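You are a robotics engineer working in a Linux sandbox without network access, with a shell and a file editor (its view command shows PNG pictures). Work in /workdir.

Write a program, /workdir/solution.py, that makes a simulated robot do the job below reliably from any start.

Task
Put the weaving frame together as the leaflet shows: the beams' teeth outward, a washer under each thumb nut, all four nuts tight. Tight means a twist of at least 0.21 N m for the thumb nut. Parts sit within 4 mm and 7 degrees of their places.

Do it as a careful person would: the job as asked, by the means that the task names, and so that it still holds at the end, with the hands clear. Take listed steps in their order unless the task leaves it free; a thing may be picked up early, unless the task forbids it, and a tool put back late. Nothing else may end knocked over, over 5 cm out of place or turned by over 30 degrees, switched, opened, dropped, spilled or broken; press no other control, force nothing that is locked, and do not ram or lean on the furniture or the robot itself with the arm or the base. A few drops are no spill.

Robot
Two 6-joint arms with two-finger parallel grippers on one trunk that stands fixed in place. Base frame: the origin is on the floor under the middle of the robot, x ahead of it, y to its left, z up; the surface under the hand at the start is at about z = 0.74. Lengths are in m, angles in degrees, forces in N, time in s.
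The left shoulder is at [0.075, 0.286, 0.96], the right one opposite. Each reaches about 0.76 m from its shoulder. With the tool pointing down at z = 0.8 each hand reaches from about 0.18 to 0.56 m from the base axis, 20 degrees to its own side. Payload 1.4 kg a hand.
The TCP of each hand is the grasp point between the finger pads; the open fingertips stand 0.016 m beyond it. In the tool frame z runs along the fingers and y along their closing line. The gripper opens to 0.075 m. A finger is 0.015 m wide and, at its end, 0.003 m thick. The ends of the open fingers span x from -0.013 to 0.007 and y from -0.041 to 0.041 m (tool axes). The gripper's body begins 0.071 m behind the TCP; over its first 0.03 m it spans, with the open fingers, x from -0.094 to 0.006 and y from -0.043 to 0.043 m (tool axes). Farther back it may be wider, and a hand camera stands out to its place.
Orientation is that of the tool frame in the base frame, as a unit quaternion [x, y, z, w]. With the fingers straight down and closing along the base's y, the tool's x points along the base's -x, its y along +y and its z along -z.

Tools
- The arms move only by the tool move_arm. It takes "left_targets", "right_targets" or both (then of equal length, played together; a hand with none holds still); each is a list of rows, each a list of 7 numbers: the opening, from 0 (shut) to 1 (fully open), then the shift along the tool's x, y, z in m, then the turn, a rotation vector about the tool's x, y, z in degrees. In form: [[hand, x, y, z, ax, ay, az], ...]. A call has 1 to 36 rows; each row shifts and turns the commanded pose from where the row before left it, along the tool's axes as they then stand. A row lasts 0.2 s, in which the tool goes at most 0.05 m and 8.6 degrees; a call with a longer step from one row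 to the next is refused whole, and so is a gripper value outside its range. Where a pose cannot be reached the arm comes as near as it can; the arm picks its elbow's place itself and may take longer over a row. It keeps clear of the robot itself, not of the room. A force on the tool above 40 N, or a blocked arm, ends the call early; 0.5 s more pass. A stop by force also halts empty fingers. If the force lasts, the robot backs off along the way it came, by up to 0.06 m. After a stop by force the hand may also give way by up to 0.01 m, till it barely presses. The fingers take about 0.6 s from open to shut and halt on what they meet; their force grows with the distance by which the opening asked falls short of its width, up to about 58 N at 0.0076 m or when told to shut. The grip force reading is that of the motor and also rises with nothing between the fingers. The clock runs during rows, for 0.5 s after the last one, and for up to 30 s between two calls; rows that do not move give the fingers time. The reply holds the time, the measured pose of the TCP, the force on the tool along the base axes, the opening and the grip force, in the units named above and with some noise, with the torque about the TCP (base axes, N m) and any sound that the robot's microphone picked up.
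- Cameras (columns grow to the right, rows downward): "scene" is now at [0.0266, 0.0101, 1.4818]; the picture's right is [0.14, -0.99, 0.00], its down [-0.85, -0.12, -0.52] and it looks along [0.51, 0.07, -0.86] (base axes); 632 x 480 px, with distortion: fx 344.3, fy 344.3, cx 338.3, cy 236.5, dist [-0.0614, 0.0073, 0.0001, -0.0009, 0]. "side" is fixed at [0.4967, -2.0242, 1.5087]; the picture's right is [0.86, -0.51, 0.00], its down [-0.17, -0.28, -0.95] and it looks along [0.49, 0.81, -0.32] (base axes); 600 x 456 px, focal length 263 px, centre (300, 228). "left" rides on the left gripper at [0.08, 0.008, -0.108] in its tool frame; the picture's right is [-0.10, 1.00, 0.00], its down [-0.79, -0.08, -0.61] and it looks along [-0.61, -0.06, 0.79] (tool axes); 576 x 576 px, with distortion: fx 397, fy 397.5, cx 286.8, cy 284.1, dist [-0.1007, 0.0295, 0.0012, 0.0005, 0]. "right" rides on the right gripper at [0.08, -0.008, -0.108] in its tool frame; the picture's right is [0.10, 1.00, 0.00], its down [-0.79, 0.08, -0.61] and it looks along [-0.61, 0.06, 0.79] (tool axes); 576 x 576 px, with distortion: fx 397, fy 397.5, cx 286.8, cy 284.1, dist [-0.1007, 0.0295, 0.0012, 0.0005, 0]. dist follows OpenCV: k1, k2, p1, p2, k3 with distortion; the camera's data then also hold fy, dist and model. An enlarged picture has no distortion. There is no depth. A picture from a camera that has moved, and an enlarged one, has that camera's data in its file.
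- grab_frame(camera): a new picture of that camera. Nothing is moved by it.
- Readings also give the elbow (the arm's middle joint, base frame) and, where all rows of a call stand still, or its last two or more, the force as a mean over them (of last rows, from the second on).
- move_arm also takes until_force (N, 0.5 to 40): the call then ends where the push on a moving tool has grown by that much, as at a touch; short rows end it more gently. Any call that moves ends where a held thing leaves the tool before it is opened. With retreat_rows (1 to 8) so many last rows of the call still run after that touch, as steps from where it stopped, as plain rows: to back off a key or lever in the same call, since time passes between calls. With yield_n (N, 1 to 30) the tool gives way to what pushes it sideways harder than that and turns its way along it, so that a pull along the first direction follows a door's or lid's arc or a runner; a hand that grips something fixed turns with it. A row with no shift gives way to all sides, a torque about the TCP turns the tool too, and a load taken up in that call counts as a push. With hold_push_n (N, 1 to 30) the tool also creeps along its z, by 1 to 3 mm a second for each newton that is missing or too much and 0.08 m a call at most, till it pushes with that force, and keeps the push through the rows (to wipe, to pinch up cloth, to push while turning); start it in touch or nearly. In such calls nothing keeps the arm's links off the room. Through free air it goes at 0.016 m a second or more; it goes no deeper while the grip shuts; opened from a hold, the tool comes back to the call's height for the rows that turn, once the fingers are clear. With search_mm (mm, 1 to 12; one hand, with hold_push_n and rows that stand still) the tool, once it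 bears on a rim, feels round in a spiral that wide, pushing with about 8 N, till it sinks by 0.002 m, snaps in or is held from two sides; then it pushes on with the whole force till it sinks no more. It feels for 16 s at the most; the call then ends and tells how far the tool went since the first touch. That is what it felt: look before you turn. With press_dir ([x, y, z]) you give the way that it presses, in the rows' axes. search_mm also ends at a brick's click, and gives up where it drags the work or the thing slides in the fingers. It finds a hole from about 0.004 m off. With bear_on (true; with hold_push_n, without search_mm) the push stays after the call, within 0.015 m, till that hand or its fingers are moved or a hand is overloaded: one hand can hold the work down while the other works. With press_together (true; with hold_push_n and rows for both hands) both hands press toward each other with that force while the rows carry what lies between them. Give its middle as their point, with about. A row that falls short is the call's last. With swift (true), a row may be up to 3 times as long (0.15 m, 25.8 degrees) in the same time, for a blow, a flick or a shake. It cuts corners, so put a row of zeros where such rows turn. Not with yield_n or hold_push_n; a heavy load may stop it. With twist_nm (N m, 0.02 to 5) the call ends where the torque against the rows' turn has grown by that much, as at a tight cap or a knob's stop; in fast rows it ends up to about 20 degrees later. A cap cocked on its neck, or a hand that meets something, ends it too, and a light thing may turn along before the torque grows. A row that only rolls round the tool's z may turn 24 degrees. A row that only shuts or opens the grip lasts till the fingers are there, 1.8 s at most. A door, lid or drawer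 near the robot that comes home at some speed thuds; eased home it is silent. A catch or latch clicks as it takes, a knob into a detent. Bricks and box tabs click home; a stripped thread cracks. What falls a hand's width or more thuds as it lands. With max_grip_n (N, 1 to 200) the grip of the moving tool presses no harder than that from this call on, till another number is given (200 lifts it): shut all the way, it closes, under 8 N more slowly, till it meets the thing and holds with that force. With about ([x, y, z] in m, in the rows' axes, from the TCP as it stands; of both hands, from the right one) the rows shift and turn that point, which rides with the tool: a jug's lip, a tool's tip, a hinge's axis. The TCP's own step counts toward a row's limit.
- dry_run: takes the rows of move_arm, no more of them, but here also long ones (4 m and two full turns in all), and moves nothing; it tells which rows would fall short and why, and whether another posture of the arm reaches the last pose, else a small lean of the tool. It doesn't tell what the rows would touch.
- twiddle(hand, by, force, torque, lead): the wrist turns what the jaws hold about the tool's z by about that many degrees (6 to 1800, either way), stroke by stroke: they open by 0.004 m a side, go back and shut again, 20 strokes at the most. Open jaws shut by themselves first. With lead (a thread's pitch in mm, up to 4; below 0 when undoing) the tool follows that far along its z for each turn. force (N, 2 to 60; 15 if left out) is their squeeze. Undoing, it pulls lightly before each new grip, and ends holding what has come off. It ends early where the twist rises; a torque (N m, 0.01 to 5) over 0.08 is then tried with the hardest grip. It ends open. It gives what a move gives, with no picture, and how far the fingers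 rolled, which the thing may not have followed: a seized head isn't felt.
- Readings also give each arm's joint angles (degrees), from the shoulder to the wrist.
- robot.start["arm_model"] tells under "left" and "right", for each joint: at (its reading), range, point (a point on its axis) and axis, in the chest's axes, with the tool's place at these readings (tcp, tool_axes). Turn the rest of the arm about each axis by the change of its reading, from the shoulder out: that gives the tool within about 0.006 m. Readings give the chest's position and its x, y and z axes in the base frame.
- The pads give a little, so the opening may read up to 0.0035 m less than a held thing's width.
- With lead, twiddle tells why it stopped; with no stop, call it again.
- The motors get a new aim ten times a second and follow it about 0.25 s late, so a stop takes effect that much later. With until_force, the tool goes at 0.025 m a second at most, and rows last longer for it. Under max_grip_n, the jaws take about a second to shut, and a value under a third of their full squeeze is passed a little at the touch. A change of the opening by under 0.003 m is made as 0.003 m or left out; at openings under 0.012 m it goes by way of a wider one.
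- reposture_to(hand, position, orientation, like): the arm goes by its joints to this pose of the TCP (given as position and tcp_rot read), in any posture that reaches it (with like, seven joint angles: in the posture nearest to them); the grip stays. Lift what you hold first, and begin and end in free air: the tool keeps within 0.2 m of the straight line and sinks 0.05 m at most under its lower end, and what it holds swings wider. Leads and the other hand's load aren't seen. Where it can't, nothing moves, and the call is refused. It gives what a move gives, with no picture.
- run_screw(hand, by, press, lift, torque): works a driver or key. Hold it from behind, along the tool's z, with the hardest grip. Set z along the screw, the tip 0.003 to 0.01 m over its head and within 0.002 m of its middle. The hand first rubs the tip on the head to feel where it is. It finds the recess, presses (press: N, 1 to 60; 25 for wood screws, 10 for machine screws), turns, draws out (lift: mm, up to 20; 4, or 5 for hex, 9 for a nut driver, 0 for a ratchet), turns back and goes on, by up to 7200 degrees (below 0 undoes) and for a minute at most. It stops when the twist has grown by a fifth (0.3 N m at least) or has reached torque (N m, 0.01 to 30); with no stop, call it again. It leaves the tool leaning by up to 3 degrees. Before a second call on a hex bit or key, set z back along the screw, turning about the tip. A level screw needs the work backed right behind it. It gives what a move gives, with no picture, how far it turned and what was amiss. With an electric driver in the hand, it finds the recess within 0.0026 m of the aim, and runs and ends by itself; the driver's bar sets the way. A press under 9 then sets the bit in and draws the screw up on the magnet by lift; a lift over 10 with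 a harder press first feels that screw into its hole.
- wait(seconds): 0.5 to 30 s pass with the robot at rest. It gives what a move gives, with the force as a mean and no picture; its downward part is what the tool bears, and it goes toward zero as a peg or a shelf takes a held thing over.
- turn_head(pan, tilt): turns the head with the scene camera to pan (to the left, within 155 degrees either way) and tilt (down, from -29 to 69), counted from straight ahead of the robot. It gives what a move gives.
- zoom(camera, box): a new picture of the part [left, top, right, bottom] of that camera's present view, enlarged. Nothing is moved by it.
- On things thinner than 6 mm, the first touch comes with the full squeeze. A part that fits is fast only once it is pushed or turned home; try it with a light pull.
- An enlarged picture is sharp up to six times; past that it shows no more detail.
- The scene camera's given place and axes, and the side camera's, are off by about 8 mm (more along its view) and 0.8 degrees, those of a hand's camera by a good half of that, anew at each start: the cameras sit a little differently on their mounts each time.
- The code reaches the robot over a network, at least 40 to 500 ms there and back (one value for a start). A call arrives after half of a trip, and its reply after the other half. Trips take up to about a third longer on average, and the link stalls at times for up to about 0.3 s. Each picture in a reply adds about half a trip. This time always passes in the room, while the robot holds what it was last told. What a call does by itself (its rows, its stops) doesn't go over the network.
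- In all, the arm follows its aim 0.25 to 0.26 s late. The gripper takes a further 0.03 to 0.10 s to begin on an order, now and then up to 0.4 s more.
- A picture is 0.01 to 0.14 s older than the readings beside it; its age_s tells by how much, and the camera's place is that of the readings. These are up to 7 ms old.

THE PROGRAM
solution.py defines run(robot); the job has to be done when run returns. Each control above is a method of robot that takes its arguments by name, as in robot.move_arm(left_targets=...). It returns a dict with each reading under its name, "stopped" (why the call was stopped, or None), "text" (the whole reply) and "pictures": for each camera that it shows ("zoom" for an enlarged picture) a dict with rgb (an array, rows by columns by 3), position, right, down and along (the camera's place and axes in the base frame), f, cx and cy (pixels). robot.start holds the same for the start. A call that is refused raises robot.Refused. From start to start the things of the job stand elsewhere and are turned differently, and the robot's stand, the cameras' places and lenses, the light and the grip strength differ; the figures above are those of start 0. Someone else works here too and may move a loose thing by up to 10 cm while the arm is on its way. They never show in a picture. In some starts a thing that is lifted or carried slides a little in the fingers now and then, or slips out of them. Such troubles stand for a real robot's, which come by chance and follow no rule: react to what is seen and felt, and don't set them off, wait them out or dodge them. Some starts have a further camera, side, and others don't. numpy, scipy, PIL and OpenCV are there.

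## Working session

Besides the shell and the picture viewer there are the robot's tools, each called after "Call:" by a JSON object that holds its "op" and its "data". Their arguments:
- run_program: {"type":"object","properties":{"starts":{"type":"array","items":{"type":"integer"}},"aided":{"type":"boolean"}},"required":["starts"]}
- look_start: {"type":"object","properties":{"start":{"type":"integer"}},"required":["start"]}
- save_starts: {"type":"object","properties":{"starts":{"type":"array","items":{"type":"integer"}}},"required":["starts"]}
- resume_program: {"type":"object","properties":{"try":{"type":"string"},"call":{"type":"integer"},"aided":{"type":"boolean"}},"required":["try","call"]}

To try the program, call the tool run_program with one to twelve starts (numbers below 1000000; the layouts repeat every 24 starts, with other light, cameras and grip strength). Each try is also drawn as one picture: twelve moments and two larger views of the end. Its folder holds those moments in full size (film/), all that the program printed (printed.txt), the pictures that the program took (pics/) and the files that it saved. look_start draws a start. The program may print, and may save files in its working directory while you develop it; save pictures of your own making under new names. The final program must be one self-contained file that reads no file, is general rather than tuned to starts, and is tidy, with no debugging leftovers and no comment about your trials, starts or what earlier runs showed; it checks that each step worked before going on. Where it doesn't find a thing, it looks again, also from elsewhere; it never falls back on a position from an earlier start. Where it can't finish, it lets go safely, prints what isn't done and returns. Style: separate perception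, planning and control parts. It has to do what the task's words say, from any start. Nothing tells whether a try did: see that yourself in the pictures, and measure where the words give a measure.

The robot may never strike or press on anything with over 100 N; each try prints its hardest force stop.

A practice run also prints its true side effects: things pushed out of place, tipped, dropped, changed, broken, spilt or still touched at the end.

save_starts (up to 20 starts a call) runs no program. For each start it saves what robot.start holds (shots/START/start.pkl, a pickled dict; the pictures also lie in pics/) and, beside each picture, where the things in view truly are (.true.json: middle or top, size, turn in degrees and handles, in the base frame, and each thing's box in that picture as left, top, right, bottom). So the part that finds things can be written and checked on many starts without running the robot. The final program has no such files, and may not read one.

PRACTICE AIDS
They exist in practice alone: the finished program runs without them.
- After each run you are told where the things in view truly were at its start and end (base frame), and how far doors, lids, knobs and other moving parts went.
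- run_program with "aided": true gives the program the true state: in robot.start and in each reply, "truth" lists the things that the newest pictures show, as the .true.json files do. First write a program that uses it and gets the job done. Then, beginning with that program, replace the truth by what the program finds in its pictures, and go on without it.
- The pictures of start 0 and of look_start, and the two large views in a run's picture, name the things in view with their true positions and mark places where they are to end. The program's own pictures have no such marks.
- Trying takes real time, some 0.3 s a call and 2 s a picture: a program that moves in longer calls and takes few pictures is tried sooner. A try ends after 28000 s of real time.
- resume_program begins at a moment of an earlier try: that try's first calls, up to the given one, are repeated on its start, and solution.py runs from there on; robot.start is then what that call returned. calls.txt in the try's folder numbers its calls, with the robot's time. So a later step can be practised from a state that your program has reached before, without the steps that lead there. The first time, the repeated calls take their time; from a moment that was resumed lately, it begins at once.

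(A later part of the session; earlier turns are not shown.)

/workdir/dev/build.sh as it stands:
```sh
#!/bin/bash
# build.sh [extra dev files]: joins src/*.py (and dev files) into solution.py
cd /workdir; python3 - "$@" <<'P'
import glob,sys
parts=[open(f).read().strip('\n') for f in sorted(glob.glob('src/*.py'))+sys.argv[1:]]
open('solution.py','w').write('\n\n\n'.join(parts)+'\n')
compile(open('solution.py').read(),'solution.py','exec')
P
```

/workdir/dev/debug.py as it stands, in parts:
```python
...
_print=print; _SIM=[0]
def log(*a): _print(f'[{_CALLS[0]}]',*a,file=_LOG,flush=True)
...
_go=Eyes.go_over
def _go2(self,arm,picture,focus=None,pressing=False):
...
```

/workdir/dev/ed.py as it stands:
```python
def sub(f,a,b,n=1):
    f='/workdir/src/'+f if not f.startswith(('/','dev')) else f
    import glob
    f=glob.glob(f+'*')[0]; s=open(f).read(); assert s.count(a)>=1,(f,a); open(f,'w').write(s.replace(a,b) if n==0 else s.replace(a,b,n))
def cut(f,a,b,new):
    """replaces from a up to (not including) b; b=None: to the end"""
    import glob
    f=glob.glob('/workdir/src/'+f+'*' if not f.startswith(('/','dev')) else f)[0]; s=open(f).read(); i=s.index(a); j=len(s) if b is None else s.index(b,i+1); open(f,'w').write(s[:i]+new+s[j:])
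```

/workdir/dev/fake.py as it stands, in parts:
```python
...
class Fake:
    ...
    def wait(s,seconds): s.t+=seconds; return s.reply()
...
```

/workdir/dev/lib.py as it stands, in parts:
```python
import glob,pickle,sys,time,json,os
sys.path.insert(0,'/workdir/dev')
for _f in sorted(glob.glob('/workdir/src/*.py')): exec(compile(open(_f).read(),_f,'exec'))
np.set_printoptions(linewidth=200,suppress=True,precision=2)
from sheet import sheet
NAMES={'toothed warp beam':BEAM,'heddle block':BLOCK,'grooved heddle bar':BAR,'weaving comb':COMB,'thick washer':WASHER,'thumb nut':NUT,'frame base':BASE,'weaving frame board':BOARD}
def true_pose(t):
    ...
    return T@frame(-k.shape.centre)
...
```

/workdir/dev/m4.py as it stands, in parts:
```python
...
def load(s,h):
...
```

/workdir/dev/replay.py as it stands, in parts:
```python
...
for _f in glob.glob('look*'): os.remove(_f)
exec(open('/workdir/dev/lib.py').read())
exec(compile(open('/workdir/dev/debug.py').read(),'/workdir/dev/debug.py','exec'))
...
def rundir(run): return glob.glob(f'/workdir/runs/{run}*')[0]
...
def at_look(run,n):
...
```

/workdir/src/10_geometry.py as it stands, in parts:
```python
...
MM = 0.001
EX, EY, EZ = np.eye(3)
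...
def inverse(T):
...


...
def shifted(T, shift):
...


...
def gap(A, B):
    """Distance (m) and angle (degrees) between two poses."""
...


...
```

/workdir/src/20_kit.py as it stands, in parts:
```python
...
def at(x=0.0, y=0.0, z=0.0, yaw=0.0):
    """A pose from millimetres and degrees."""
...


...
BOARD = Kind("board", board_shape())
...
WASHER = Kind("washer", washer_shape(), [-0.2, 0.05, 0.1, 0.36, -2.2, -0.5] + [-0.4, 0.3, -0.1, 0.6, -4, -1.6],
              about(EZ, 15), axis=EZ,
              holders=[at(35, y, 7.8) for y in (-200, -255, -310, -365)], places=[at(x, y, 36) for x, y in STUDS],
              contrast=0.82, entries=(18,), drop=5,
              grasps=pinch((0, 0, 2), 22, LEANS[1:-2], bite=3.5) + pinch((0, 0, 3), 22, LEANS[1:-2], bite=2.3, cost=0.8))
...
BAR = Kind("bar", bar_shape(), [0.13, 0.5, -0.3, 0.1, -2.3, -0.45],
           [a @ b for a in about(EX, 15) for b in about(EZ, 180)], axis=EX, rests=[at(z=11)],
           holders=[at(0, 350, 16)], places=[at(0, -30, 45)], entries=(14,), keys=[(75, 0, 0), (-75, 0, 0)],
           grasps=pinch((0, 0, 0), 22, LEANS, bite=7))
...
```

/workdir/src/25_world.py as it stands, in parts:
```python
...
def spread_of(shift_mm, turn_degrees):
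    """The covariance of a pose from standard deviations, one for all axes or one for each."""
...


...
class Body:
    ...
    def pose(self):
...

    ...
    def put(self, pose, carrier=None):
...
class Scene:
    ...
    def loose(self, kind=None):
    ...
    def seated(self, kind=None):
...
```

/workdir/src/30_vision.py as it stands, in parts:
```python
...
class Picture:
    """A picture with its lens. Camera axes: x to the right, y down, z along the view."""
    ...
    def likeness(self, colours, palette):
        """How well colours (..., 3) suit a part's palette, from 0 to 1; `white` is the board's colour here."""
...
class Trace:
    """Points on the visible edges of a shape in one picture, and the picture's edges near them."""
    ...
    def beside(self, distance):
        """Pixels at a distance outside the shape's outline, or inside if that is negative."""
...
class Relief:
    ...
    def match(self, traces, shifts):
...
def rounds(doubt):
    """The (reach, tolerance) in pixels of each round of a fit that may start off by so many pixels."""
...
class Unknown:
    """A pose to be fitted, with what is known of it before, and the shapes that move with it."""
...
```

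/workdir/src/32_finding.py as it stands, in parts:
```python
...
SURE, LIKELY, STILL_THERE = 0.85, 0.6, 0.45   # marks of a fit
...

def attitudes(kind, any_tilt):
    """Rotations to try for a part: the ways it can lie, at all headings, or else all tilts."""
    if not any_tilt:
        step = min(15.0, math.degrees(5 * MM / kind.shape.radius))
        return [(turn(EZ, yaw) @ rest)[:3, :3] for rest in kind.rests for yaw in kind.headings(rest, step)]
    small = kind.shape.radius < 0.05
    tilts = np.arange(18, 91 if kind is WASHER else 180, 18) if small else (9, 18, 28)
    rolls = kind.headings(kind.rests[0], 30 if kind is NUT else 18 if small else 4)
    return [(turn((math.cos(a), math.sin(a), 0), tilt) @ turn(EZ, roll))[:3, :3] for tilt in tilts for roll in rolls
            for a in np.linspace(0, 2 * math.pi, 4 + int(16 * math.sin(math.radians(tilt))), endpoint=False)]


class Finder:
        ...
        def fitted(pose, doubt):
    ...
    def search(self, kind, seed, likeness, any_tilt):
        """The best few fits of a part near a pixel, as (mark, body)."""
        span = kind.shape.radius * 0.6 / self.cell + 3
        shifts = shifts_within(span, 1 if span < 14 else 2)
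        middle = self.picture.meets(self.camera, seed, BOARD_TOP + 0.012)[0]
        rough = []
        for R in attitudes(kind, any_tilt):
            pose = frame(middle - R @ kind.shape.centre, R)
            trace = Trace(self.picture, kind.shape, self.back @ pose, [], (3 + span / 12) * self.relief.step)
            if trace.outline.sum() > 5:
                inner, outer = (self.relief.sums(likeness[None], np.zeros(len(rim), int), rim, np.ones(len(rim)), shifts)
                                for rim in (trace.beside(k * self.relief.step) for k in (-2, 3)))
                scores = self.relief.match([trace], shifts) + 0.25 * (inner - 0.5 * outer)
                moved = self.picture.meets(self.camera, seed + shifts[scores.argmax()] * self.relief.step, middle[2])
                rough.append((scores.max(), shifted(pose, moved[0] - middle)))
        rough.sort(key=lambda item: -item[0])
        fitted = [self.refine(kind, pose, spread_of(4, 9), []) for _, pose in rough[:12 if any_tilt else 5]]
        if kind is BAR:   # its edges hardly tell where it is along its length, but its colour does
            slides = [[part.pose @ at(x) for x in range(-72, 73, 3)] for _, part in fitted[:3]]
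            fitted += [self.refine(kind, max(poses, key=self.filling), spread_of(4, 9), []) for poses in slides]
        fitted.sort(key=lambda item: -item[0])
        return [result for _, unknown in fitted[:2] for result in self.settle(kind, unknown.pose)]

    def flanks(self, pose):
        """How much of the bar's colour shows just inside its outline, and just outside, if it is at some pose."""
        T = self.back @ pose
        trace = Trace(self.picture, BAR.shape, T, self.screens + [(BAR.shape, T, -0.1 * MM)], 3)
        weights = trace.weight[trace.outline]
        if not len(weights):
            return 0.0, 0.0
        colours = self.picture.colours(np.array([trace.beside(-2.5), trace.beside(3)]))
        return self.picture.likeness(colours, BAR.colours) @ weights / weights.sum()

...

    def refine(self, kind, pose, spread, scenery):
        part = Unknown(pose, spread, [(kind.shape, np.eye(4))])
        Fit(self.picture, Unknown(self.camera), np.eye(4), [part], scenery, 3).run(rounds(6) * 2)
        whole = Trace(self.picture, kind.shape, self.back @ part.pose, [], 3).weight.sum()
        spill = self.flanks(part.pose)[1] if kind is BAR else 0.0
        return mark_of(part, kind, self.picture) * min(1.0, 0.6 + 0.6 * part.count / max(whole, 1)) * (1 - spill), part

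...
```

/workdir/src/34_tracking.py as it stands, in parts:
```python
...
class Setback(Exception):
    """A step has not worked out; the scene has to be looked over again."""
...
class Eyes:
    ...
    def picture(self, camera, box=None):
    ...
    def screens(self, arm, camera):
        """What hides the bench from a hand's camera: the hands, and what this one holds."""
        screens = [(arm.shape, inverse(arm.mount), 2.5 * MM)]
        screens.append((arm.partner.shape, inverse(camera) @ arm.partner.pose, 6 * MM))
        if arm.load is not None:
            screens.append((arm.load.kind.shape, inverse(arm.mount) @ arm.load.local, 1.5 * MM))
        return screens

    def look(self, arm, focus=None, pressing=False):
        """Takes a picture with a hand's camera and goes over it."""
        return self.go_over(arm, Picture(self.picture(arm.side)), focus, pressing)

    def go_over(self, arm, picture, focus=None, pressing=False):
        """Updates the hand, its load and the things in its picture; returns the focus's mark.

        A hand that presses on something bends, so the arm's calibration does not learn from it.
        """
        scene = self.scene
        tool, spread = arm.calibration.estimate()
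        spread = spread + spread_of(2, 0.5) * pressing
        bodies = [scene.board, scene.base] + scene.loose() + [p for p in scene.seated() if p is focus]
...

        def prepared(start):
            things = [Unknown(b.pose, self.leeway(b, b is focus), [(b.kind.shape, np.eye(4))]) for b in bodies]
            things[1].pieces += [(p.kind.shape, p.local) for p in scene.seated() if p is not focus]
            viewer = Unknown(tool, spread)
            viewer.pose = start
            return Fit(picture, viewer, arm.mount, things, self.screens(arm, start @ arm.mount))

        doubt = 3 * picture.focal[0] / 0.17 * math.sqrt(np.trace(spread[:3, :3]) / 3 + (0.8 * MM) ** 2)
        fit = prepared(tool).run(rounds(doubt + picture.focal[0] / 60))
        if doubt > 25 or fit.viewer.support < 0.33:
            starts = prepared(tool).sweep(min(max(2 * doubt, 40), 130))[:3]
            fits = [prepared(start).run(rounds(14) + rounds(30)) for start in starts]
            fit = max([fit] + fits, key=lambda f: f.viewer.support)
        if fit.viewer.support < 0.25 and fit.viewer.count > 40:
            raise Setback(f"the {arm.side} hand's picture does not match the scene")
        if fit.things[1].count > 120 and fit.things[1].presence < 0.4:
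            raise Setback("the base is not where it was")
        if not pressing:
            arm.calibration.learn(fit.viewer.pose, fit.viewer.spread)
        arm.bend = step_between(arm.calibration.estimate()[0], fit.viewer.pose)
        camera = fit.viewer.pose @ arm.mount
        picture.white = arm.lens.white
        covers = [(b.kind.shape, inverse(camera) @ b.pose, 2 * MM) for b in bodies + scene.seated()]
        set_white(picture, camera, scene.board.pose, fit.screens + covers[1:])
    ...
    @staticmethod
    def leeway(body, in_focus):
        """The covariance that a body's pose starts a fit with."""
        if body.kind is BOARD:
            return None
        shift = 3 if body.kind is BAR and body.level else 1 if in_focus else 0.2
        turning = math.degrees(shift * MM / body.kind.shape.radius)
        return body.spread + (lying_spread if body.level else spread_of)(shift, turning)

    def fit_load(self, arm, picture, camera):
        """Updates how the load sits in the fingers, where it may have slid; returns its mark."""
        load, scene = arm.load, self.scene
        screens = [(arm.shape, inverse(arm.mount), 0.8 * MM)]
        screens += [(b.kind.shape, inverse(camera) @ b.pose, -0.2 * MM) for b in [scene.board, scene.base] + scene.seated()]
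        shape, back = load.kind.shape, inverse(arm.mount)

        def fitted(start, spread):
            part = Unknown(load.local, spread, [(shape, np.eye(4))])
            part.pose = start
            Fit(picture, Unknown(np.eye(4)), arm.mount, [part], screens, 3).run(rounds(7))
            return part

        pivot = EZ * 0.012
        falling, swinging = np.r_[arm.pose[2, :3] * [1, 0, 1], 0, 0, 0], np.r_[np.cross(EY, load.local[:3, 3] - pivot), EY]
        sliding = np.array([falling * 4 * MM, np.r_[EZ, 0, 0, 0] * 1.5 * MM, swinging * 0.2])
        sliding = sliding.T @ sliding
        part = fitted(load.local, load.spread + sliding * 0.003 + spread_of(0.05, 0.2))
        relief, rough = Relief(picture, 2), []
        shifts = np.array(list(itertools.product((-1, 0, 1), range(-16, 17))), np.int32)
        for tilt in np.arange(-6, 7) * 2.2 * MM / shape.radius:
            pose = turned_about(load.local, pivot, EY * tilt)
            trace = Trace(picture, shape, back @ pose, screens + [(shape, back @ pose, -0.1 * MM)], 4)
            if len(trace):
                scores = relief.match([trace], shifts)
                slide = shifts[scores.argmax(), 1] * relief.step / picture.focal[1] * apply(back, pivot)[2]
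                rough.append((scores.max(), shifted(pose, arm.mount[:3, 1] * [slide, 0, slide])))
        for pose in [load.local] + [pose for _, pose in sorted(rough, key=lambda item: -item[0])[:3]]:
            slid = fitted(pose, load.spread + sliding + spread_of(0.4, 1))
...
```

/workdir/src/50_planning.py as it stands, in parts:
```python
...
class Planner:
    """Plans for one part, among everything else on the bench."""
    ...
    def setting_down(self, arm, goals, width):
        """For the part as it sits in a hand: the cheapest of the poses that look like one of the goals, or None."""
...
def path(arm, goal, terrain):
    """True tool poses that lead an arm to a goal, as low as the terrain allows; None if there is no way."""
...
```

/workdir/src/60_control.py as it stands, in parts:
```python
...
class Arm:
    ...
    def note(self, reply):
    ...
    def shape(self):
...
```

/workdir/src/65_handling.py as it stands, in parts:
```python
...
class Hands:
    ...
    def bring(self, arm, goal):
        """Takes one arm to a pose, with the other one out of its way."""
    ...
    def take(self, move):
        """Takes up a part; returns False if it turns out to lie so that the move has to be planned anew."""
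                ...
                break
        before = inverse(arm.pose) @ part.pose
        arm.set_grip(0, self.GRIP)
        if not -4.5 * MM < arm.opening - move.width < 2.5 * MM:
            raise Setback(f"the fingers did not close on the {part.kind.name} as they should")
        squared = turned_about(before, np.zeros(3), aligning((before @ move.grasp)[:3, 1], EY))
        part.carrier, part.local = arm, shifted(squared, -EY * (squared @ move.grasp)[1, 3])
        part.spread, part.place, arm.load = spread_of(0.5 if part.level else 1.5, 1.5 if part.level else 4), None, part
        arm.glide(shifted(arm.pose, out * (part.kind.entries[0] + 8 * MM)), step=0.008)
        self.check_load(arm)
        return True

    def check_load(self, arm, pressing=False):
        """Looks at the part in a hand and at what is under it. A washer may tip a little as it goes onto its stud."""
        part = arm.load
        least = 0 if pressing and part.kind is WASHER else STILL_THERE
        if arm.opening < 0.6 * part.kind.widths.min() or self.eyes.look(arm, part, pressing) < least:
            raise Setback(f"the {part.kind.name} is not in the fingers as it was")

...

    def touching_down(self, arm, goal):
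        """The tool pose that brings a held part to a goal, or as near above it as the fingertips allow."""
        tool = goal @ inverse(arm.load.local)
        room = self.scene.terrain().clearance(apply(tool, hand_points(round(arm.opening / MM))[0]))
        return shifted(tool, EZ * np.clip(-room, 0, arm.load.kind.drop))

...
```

View /workdir/pics/s.png

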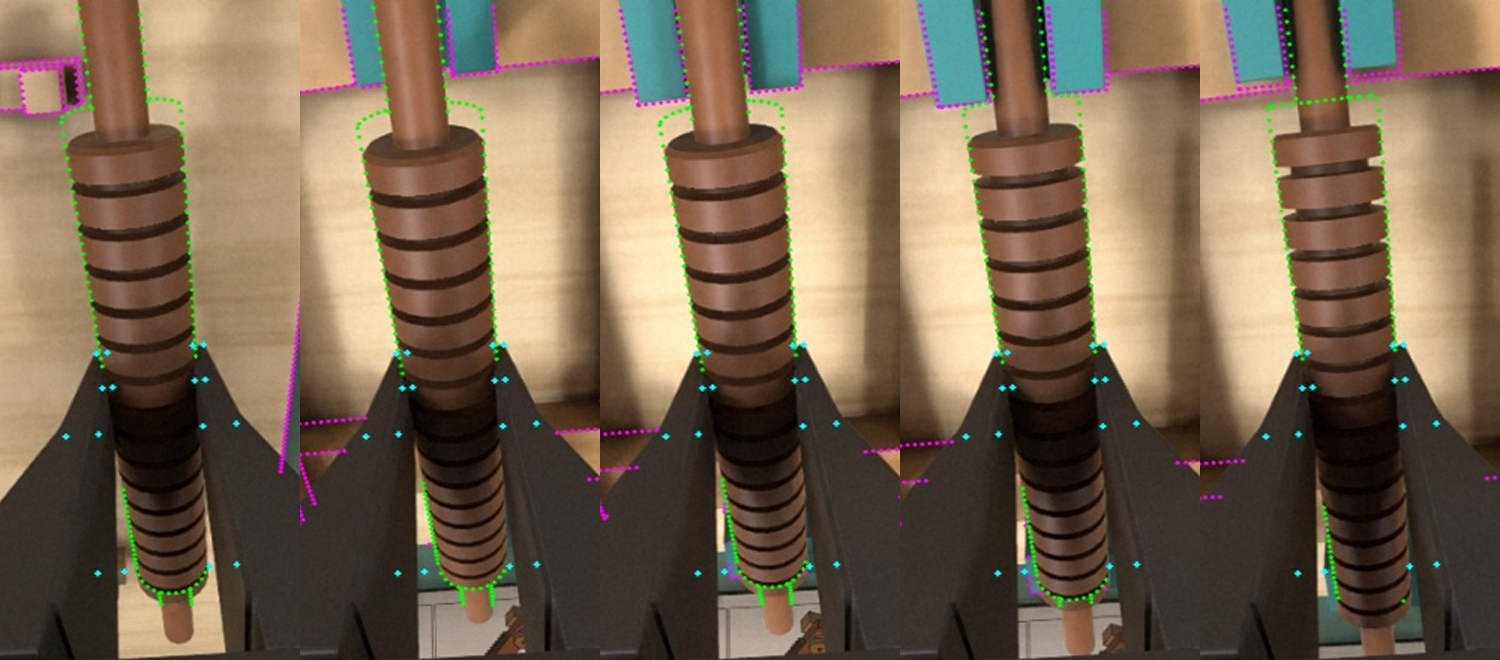

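```bash
cd /workdir; cat > /tmp/e1.py <<'E'
import sys; sys.path.insert(0,'/workdir/dev')
from ed import *
cut('32','    def flanks(self, pose):','    def refine(','')
sub('32','''        if kind is BAR:   # its edges hardly tell where it is along its length, but its colour does
            slides = [[part.pose @ at(x) for x in range(-72, 73, 3)] for _, part in fitted[:3]]
            fitted += [self.refine(kind, max(poses, key=self.filling), spread_of(4, 9), []) for poses in slides]
''','''        for _, part in fitted[:3] if kind is BAR else ():
            slide = bar_slide(self.picture, self.back @ part.pose, self.screens, range(-72, 73, 3))
            fitted.append(self.refine(kind, part.pose @ slide, spread_of(4, 9), []))
''')
sub('32','self.flanks(part.pose)[1]','bar_flanks(self.picture, self.back @ part.pose, self.screens)[1]')
sub('32','def attitudes(','''def bar_flanks(picture, T, screens):
    """How much of the bar's colour shows just inside its outline and just outside, for a pose in camera axes."""
    trace = Trace(picture, BAR.shape, T, screens + [(BAR.shape, T, -0.1 * MM)], 2)
    weights = trace.weight[trace.outline]
    if not len(weights):
        return np.zeros(2)
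    colours = picture.colours(np.array([trace.beside(-2.5), trace.beside(3)]))
    return picture.likeness(colours, BAR.colours) @ weights / weights.sum()


def bar_slide(picture, T, screens, choices):
    """The slide along the bar's axis with which its colour fills its outline best: its grooves mislead a fit of edges."""
    return max((at(x) for x in choices), key=lambda slide: bar_flanks(picture, T @ slide, screens) @ (1, -1))


def attitudes(''')
E
python3 /tmp/e1.py; dev/build.sh; cat > /tmp/a.py <<'E'
exec(open('/workdir/dev/replay.py').read())
import re
for run in sys.argv[1:]:
    ns=[]; on=False
    for l in open(rundir(run)+'/log.txt'):
        if 'MOVE' in l or 'SCREW' in l or 'SLIDE' in l: on=' bar ' in l and 'MOVE' in l
        m=re.match(r'\[\d+\] [lr](\d+) ',l)
        if on and m: ns.append(int(m[1]))
    out=[]
    for n in ns:
        try: e,arm,pic,f,p=at_look(run,n)
        except Exception: continue
        if f is None or f.kind is not BAR: continue
        try: _go(e,arm,pic,f,p)
        except Setback: continue
        cam=arm.pose@arm.mount; T=inverse(cam)@f.pose; sc=[(arm.shape,inverse(arm.mount),2.5*MM)]+[(b.kind.shape,inverse(cam)@b.pose,0) for b in [e.scene.base]+e.scene.seated() if b is not f]
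        xs=np.arange(-15,15.1,1); v=np.array([bar_flanks(pic,T@at(x),sc)@(1,-1) for x in xs])
        out.append(f"{n}{'h' if f.carrier is arm else 's' if f.carrier else 'l'}:{xs[v.argmax()]:+.0f}({v[15]:.2f}>{v.max():.2f})")
    _print(run,*out,flush=True)
E
export OMP_NUM_THREADS=1; (python3 /tmp/a.py 032_start56 032_start26 032_start29 032_start33 >/tmp/o1 2>&1 & python3 /tmp/a.py 031_start28 031_start30 031_start48 030_start24 030_start27 030_start31 >/tmp/o2 2>&1; wait); cat /tmp/o1 /tmp/o2 | cut -c1-700
```

```text
032_start56 230l:+9(0.67>0.90) 231l:+8(0.66>0.90) 232l:+6(0.75>0.86) 233l:+5(0.73>0.86) 234h:+5(0.71>0.92) 235h:+6(0.78>0.83) 236h:+7(0.62>0.85) 237h:+7(0.55>0.77) 238h:+6(0.44>0.73) 239h:+5(0.20>0.37) 240l:-1(0.88>0.91) 241l:-1(0.87>0.90) 242l:-1(0.80>0.84) 243h:-1(0.79>0.88) 244h:-2(0.81>0.88) 245h:-2(0.80>0.85) 246h:-2(0.77>0.84) 247h:-2(0.56>0.61) 248l:+3(0.67>0.72)
032_start26 179l:+0(0.94>0.94) 180l:+0(0.94>0.94) 181l:+0(0.83>0.83) 182h:+0(0.89>0.89) 183h:-1(0.55>0.58) 184h:-1(0.53>0.56) 185h:-1(0.54>0.57) 186h:-2(0.52>0.53) 187h:-2(0.51>0.54) 188h:+2(0.60>0.64) 189h:+15(0.44>0.57) 190l:+3(0.69>0.71)
032_start29 193l:+0(0.89>0.89) 194l:-1(0.82>0.86) 195l:+1(0.73>0.74) 196l:+1(0.73>0.76) 197h:+1(0.80>0.86) 198h:+1(0.79>0.87) 199h:+1(0.80>0.89) 200h:+1(0.77>0.86) 201h:+2(0.73>0.85) 202h:+2(0.60>0.66) 203l:-2(0.67>0.72)
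032_start33 206l:+0(0.90>0.90) 207l:+0(0.91>0.91) 208l:+0(0.85>0.85) 209h:+0(0.90>0.90) 210h:+0(0.63>0.63) 211h:+0(0.63>0.63) 212h:-4(0.61>0.67) 213h:-4(0.30>0.44) 214l:-3(0.63>0.67)
031_start28 225l:-1(0.85>0.88) 226l:-1(0.88>0.90) 227l:-1(0.86>0.87) 228h:-1(0.87>0.90) 229h:-1(0.71>0.71) 230h:-1(0.62>0.62) 231h:-1(0.56>0.58) 232h:+3(0.63>0.63) 233h:+3(0.61>0.62) 234h:+5(0.49>0.61) 235h:+13(0.39>0.52) 236l:+2(0.64>0.66)
031_start30 240l:-2(0.87>0.90) 241l:+0(0.85>0.85) 242l:+0(0.77>0.77) 243h:+0(0.82>0.82) 244h:+0(0.61>0.61) 245h:+2(0.41>0.42) 246h:+1(0.45>0.46) 247h:-2(0.41>0.41) 248h:-3(0.36>0.38) 249h:-11(0.28>0.31) 250h:-12(0.18>0.31) 251l:-3(0.50>0.59)
031_start48 206l:+3(0.78>0.85) 207l:+15(0.35>0.36) 208l:+15(0.30>0.35) 209l:-1(0.84>0.87) 210l:+0(0.80>0.80) 211l:+0(0.70>0.70) 212l:+0(0.74>0.74) 213h:+0(0.83>0.83) 214h:+0(0.60>0.60) 215h:+0(0.66>0.66) 216h:+0(0.53>0.53) 217h:+0(0.62>0.62) 218h:+0(0.62>0.62) 219h:-10(0.30>0.33) 220h:-14(0.29>0.48) 221l:-1(0.60>0.66)
030_start24 40l:+0(0.95>0.95) 41l:+0(0.90>0.90) 42l:+0(0.77>0.77) 43h:+0(0.87>0.87) 44h:+0(0.78>0.78) 45h:+1(0.73>0.74) 46h:+1(0.73>0.78) 47h:+0(0.74>0.74) 48h:+1(0.74>0.77) 49h:+0(0.74>0.74) 50h:-3(0.64>0.71) 51l:+3(0.66>0.72)
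030_start27 40l:+0(0.85>0.85) 41l:+0(0.83>0.83) 42l:+0(0.74>0.74) 43h:+0(0.86>0.86) 44h:+0(0.60>0.60) 45h:+1(0.56>0.56) 46h:+0(0.56>0.56) 47h:+1(0.57>0.58) 48h:-1(0.70>0.71) 49h:-15(0.54>0.61) 50l:+3(0.61>0.66)
030_start31 75l:-1(0.90>0.90) 76l:-1(0.87>0.87) 77l:-1(0.82>0.83) 78h:+0(0.86>0.86) 79h:+0(0.69>0.69) 80h:+0(0.67>0.67) 81h:+0(0.72>0.72) 82h:+0(0.72>0.72) 83h:+5(0.57>0.59) 84h:+2(0.64>0.66) 85l:-7(0.59>0.67)
```

```bash
cd /workdir; cat > /tmp/e1.py <<'E'
import sys; sys.path.insert(0,'/workdir/dev')
from ed import *
cut('32','def bar_slide(','def attitudes(','''def bar_slide(picture, T, screens, choices):
    """The slide along the bar's axis with which its colour clearly fills its outline better: its grooves mislead edges."""
    fillings = {x: bar_flanks(picture, T @ at(x), screens) @ (1, -1) + 0.05 * (x == 0) for x in choices}
    return at(max(fillings, key=fillings.get))


''')
cut('34','    def look(self','    def go_over(','''    def look(self, arm, focus=None, pressing=False):
        """Takes a picture with a hand's camera and goes over it; if it does not fit, another one, once the hand rests."""
        with contextlib.suppress(Setback):
            return self.go_over(arm, Picture(self.picture(arm.side)), focus, pressing)
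        arm.note(self.robot.wait(seconds=0.5))
        return self.go_over(arm, Picture(self.picture(arm.side)), focus, pressing)

''')
sub('34','''        def prepared(start):
            things = [Unknown(b.pose, self.leeway(b, b is focus), [(b.kind.shape, np.eye(4))]) for b in bodies]
''','''        def prepared(start, pushed=False):
            things = [Unknown(b.pose, self.leeway(b, b is focus, pushed), [(b.kind.shape, np.eye(4))]) for b in bodies]
''')
sub('34','''        if fit.viewer.support < 0.25 and fit.viewer.count > 40:''','''        if fit.things[1].count > 120 and fit.things[1].presence < LIKELY:
            wider = prepared(tool, pushed=True).run(rounds(30))
            if wider.things[1].presence > max(fit.things[1].presence + 0.15, LIKELY):
                fit = wider
        if fit.viewer.support < 0.25 and fit.viewer.count > 40:''')
sub('34','fit.things[1].presence < 0.4:','fit.things[1].presence < 0.33:')
sub('34','''        if arm.load is not None:
            marks[arm.load]''','''        if focus in scene.loose(BAR) and marks.get(focus, 0.0) > STILL_THERE:
            focus.put(focus.pose @ bar_slide(picture, inverse(camera) @ focus.pose, fit.screens, range(-15, 16)))
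        if arm.load is not None:
            marks[arm.load]''')
cut('34','    def leeway(','    def fit_load(','''    def leeway(body, in_focus, pushed):
        """The covariance that a body's pose starts a fit with; a bar rolls, and the base may have been pushed."""
        if body.kind is BOARD:
            return None
        shift = 3 if body.kind is BAR and body.level or pushed else 1 if in_focus else 0.2
        turning = math.degrees(shift * MM / body.kind.shape.radius)
        return body.spread + (lying_spread if body.level else spread_of)(shift, turning)

''')
sub('34','''        part = fitted(load.local, load.spread + sliding * 0.003 + spread_of(0.05, 0.2))
''','''        part = fitted(load.local, load.spread + sliding * 0.003 + spread_of(0.05, 0.2))
        if part.count < 10:   # it is hidden, so nothing speaks against it
            return LIKELY
''')
E
python3 /tmp/e1.py; dev/build.sh; cat > /tmp/a.py <<'E'
exec(open('/workdir/dev/replay.py').read())
for it in sys.argv[1:]:
    run,ns=it.split(':')
    for n in map(int,ns.split(',')):
        e,arm,pic,f,p=at_look(run,n); b=e.scene.base.pose; fp=f.pose
        try: m=_go2(e,arm,pic,f,p)
        except Setback as s: m=s
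        _print(run,n,m,'base moved %.1f/%.1f'%(gap(b,e.scene.base.pose)[0]*1000,gap(b,e.scene.base.pose)[1]),'focus %.1f'%(gap(fp,f.pose)[0]*1000),np.round(_LAST,2).tolist())
E
python3 /tmp/a.py 032_start26:53 032_start33:103,167,168 032_start56:194,196,197,215,219,230,231,240
```

```text
032_start26 53 0.9441401681356487 base moved 0.0/0.0 focus 0.8 [0.57, 779.3, 0.59, 217.5]
032_start33 103 the right hand's picture does not match the scene base moved 0.0/0.0 focus 0.0 [0.24, 843.3, 0.39, 462.8]
032_start33 167 0.6495626770240712 base moved 2.9/0.6 focus 2.5 [0.5, 949.0, 0.77, 707.1]
032_start33 168 0.5413518929635148 base moved 4.1/1.3 focus 3.2 [0.5, 920.4, 0.78, 678.3]
032_start56 194 1.0471876095334918 base moved 0.0/0.0 focus 1.2 [0.35, 786.8, 0.54, 716.2]
032_start56 196 1.2980679225359792 base moved 0.0/0.0 focus 1.0 [0.35, 796.2, 0.49, 705.0]
032_start56 197 0.6 base moved 0.0/0.0 focus 1.2 [0.34, 688.0, 0.46, 673.0]
032_start56 215 1.3716029151585272 base moved 0.0/0.0 focus 1.3 [0.36, 814.5, 0.55, 729.3]
032_start56 219 0.6 base moved 0.0/0.0 focus 0.6 [0.35, 646.7, 0.45, 633.7]
032_start56 230 0.7328379540940393 base moved 0.0/0.0 focus 9.2 [0.48, 343.0, 0.0, 0.0]
032_start56 231 0.6976460421264814 base moved 0.0/0.0 focus 8.7 [0.46, 343.5, 0.0, 0.0]
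032_start56 240 0.7875909760975123 base moved 0.0/0.0 focus 0.6 [0.49, 521.8, 0.6, 257.3]
```

```bash
cd /workdir; cat > /tmp/e1.py <<'E'
import sys; sys.path.insert(0,'/workdir/dev')
from ed import *
sub('65','''step=0.008)
        self.check_load(arm)
        return True
''','''step=0.008)
        self.check_load(arm, glance=True)
        return True
''')
cut('65','    def check_load(','    def touching_down(','''    def check_load(self, arm, pressing=False, glance=False):
        """Looks at the part in a hand and at what is under it.

        A washer hardly shows against a shadow, or tipped on its stud: there the fingers' opening has to vouch for it.
        """
        part = arm.load
        least = 0 if part.kind is WASHER and (pressing or glance) else STILL_THERE
        if arm.opening < 0.6 * part.kind.widths.min() or self.eyes.look(arm, part, pressing) < least:
            raise Setback(f"the {part.kind.name} is not in the fingers as it was")

    def hover(self, arm, goals, width, height):
        """Brings a held part over the best of some goals, anew if it has slid; returns the pose that it is to take."""
        part = arm.load
        for _ in range(3):
            planned, goal = part.local, Planner(self.scene, self.arms, part).setting_down(arm, goals, width)
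            if goal is None:
                break
            self.bring(arm, shifted(goal, EZ * height) @ inverse(planned))
            self.check_load(arm)
            distance, angle = gap(planned, part.local)
            if distance < 5 * MM and angle < 10:
                return goal
        raise Setback(f"the {part.kind.name} cannot be set down as it is held")

''')
E
python3 /tmp/e1.py; dev/build.sh; cat dev/fake.py | head -60; python3 dev/t7.py 0 | cut -c1-200
```

```text
# a kinematic stand-in for the robot; looks change nothing. For checking plans, paths and program flow offline.
REPLAY=True
import os; os.makedirs('/tmp/fk',exist_ok=True); os.chdir('/tmp/fk')
exec(open('/workdir/dev/t5.py').read().split("if __name__")[0])
class Fake:
    class Refused(Exception): pass
    def __init__(s):
        s.start=pickle.load(open('/workdir/shots/0/start.pkl','rb')); s.T={x:frame(s.start[x+'_position'],Rotation.from_quat(s.start[x+'_tcp_rot']).as_matrix()) for x in('left','right')}
        s.open={'left':.075,'right':.075}; s.width=0; s.t=0; s.n=0; s.left=6*360; s.link={x:Linkage(s.start['arm_model'][x],np.array(s.start['chest position'],float)) for x in s.T}; s.warn=set()
    def reply(s,stopped=None):
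        s.t+=.65; s.n+=1; r={'stopped':stopped,'time_s':s.t,'text':'','pictures':{}}
        for x in s.T: r.update({x+'_position':s.T[x][:3,3],x+'_tcp_rot':Rotation.from_matrix(s.T[x][:3,:3]).as_quat(),x+'_opening':s.open[x],x+'_contact_force':[0,0,0],x+'_wrist_torque':[0,0,min(max(-s.left*.02,.04),.8)]})
        return r
    def move_arm(s,left_targets=None,right_targets=None,swift=False,twist_nm=None,**k):
        x='left' if left_targets else 'right'; rows=left_targets or right_targets; assert 0<len(rows)<=36
        for g,*r in rows:
            assert 0<=g<=1 and np.linalg.norm(r[:3])<=.05*(3 if swift else 1) and np.linalg.norm(r[3:])<=8.6*(3 if swift else 1),r
            s.T[x]=s.T[x]@frame(r[:3],rot(np.radians(r[3:]))); s.t+=.2; s.open[x]=max(g*.075,s.width-.002)
            if s.link[x].margin(s.T[x])[0]<-1: s.warn.add(f'limit@{s.n}')
            if s.width==.029 and g*.075<.027:
                s.left-=np.linalg.norm(r[3:])
                if twist_nm and s.left<-20: return s.reply('twist')
        return s.reply()
    def wait(s,seconds): s.t+=seconds; return s.reply()
def faked(s,sc=None):
    sc=sc or scene_of(s)[0]; r=Fake(); arms=[Arm(r,x) for x in('left','right')]; arms[0].partner,arms[1].partner=arms[::-1]
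    for a in arms: a.calibration.values*=0
    e=Eyes(r,sc); return Hands(sc,arms,e),r
def _look(self,arm,focus=None,pressing=False): self.robot.reply(); return 1.0
Eyes.look=_look
_take=Hands.take
def _take2(self,m): self.eyes.robot.width=m.width; return _take(self,m)
Hands.take=_take2
_si=Screwing.__init__
def _si2(self,h,n): h.eyes.robot.width=.029; h.eyes.robot.left=6*360; _si(self,h,n)
Screwing.__init__=_si2
0 beL35>0(3) beL0>s(8) beL10>1(0) waR35>1(3) waR0>s(12) waL28>0(4) waR10>3(0) blR31>s(4) waR35>2(5) nuL28>0(2) nuR35>1(4) nuR0>3(0) nuL28>2(2) Tl90 Tl120 Tr120 Tr60 blR45>0(7) blR24>1(1) baL28>0(2) co
```

```bash
cd /workdir; dev/build.sh dev/debug.py
```

```text
(no output)
```

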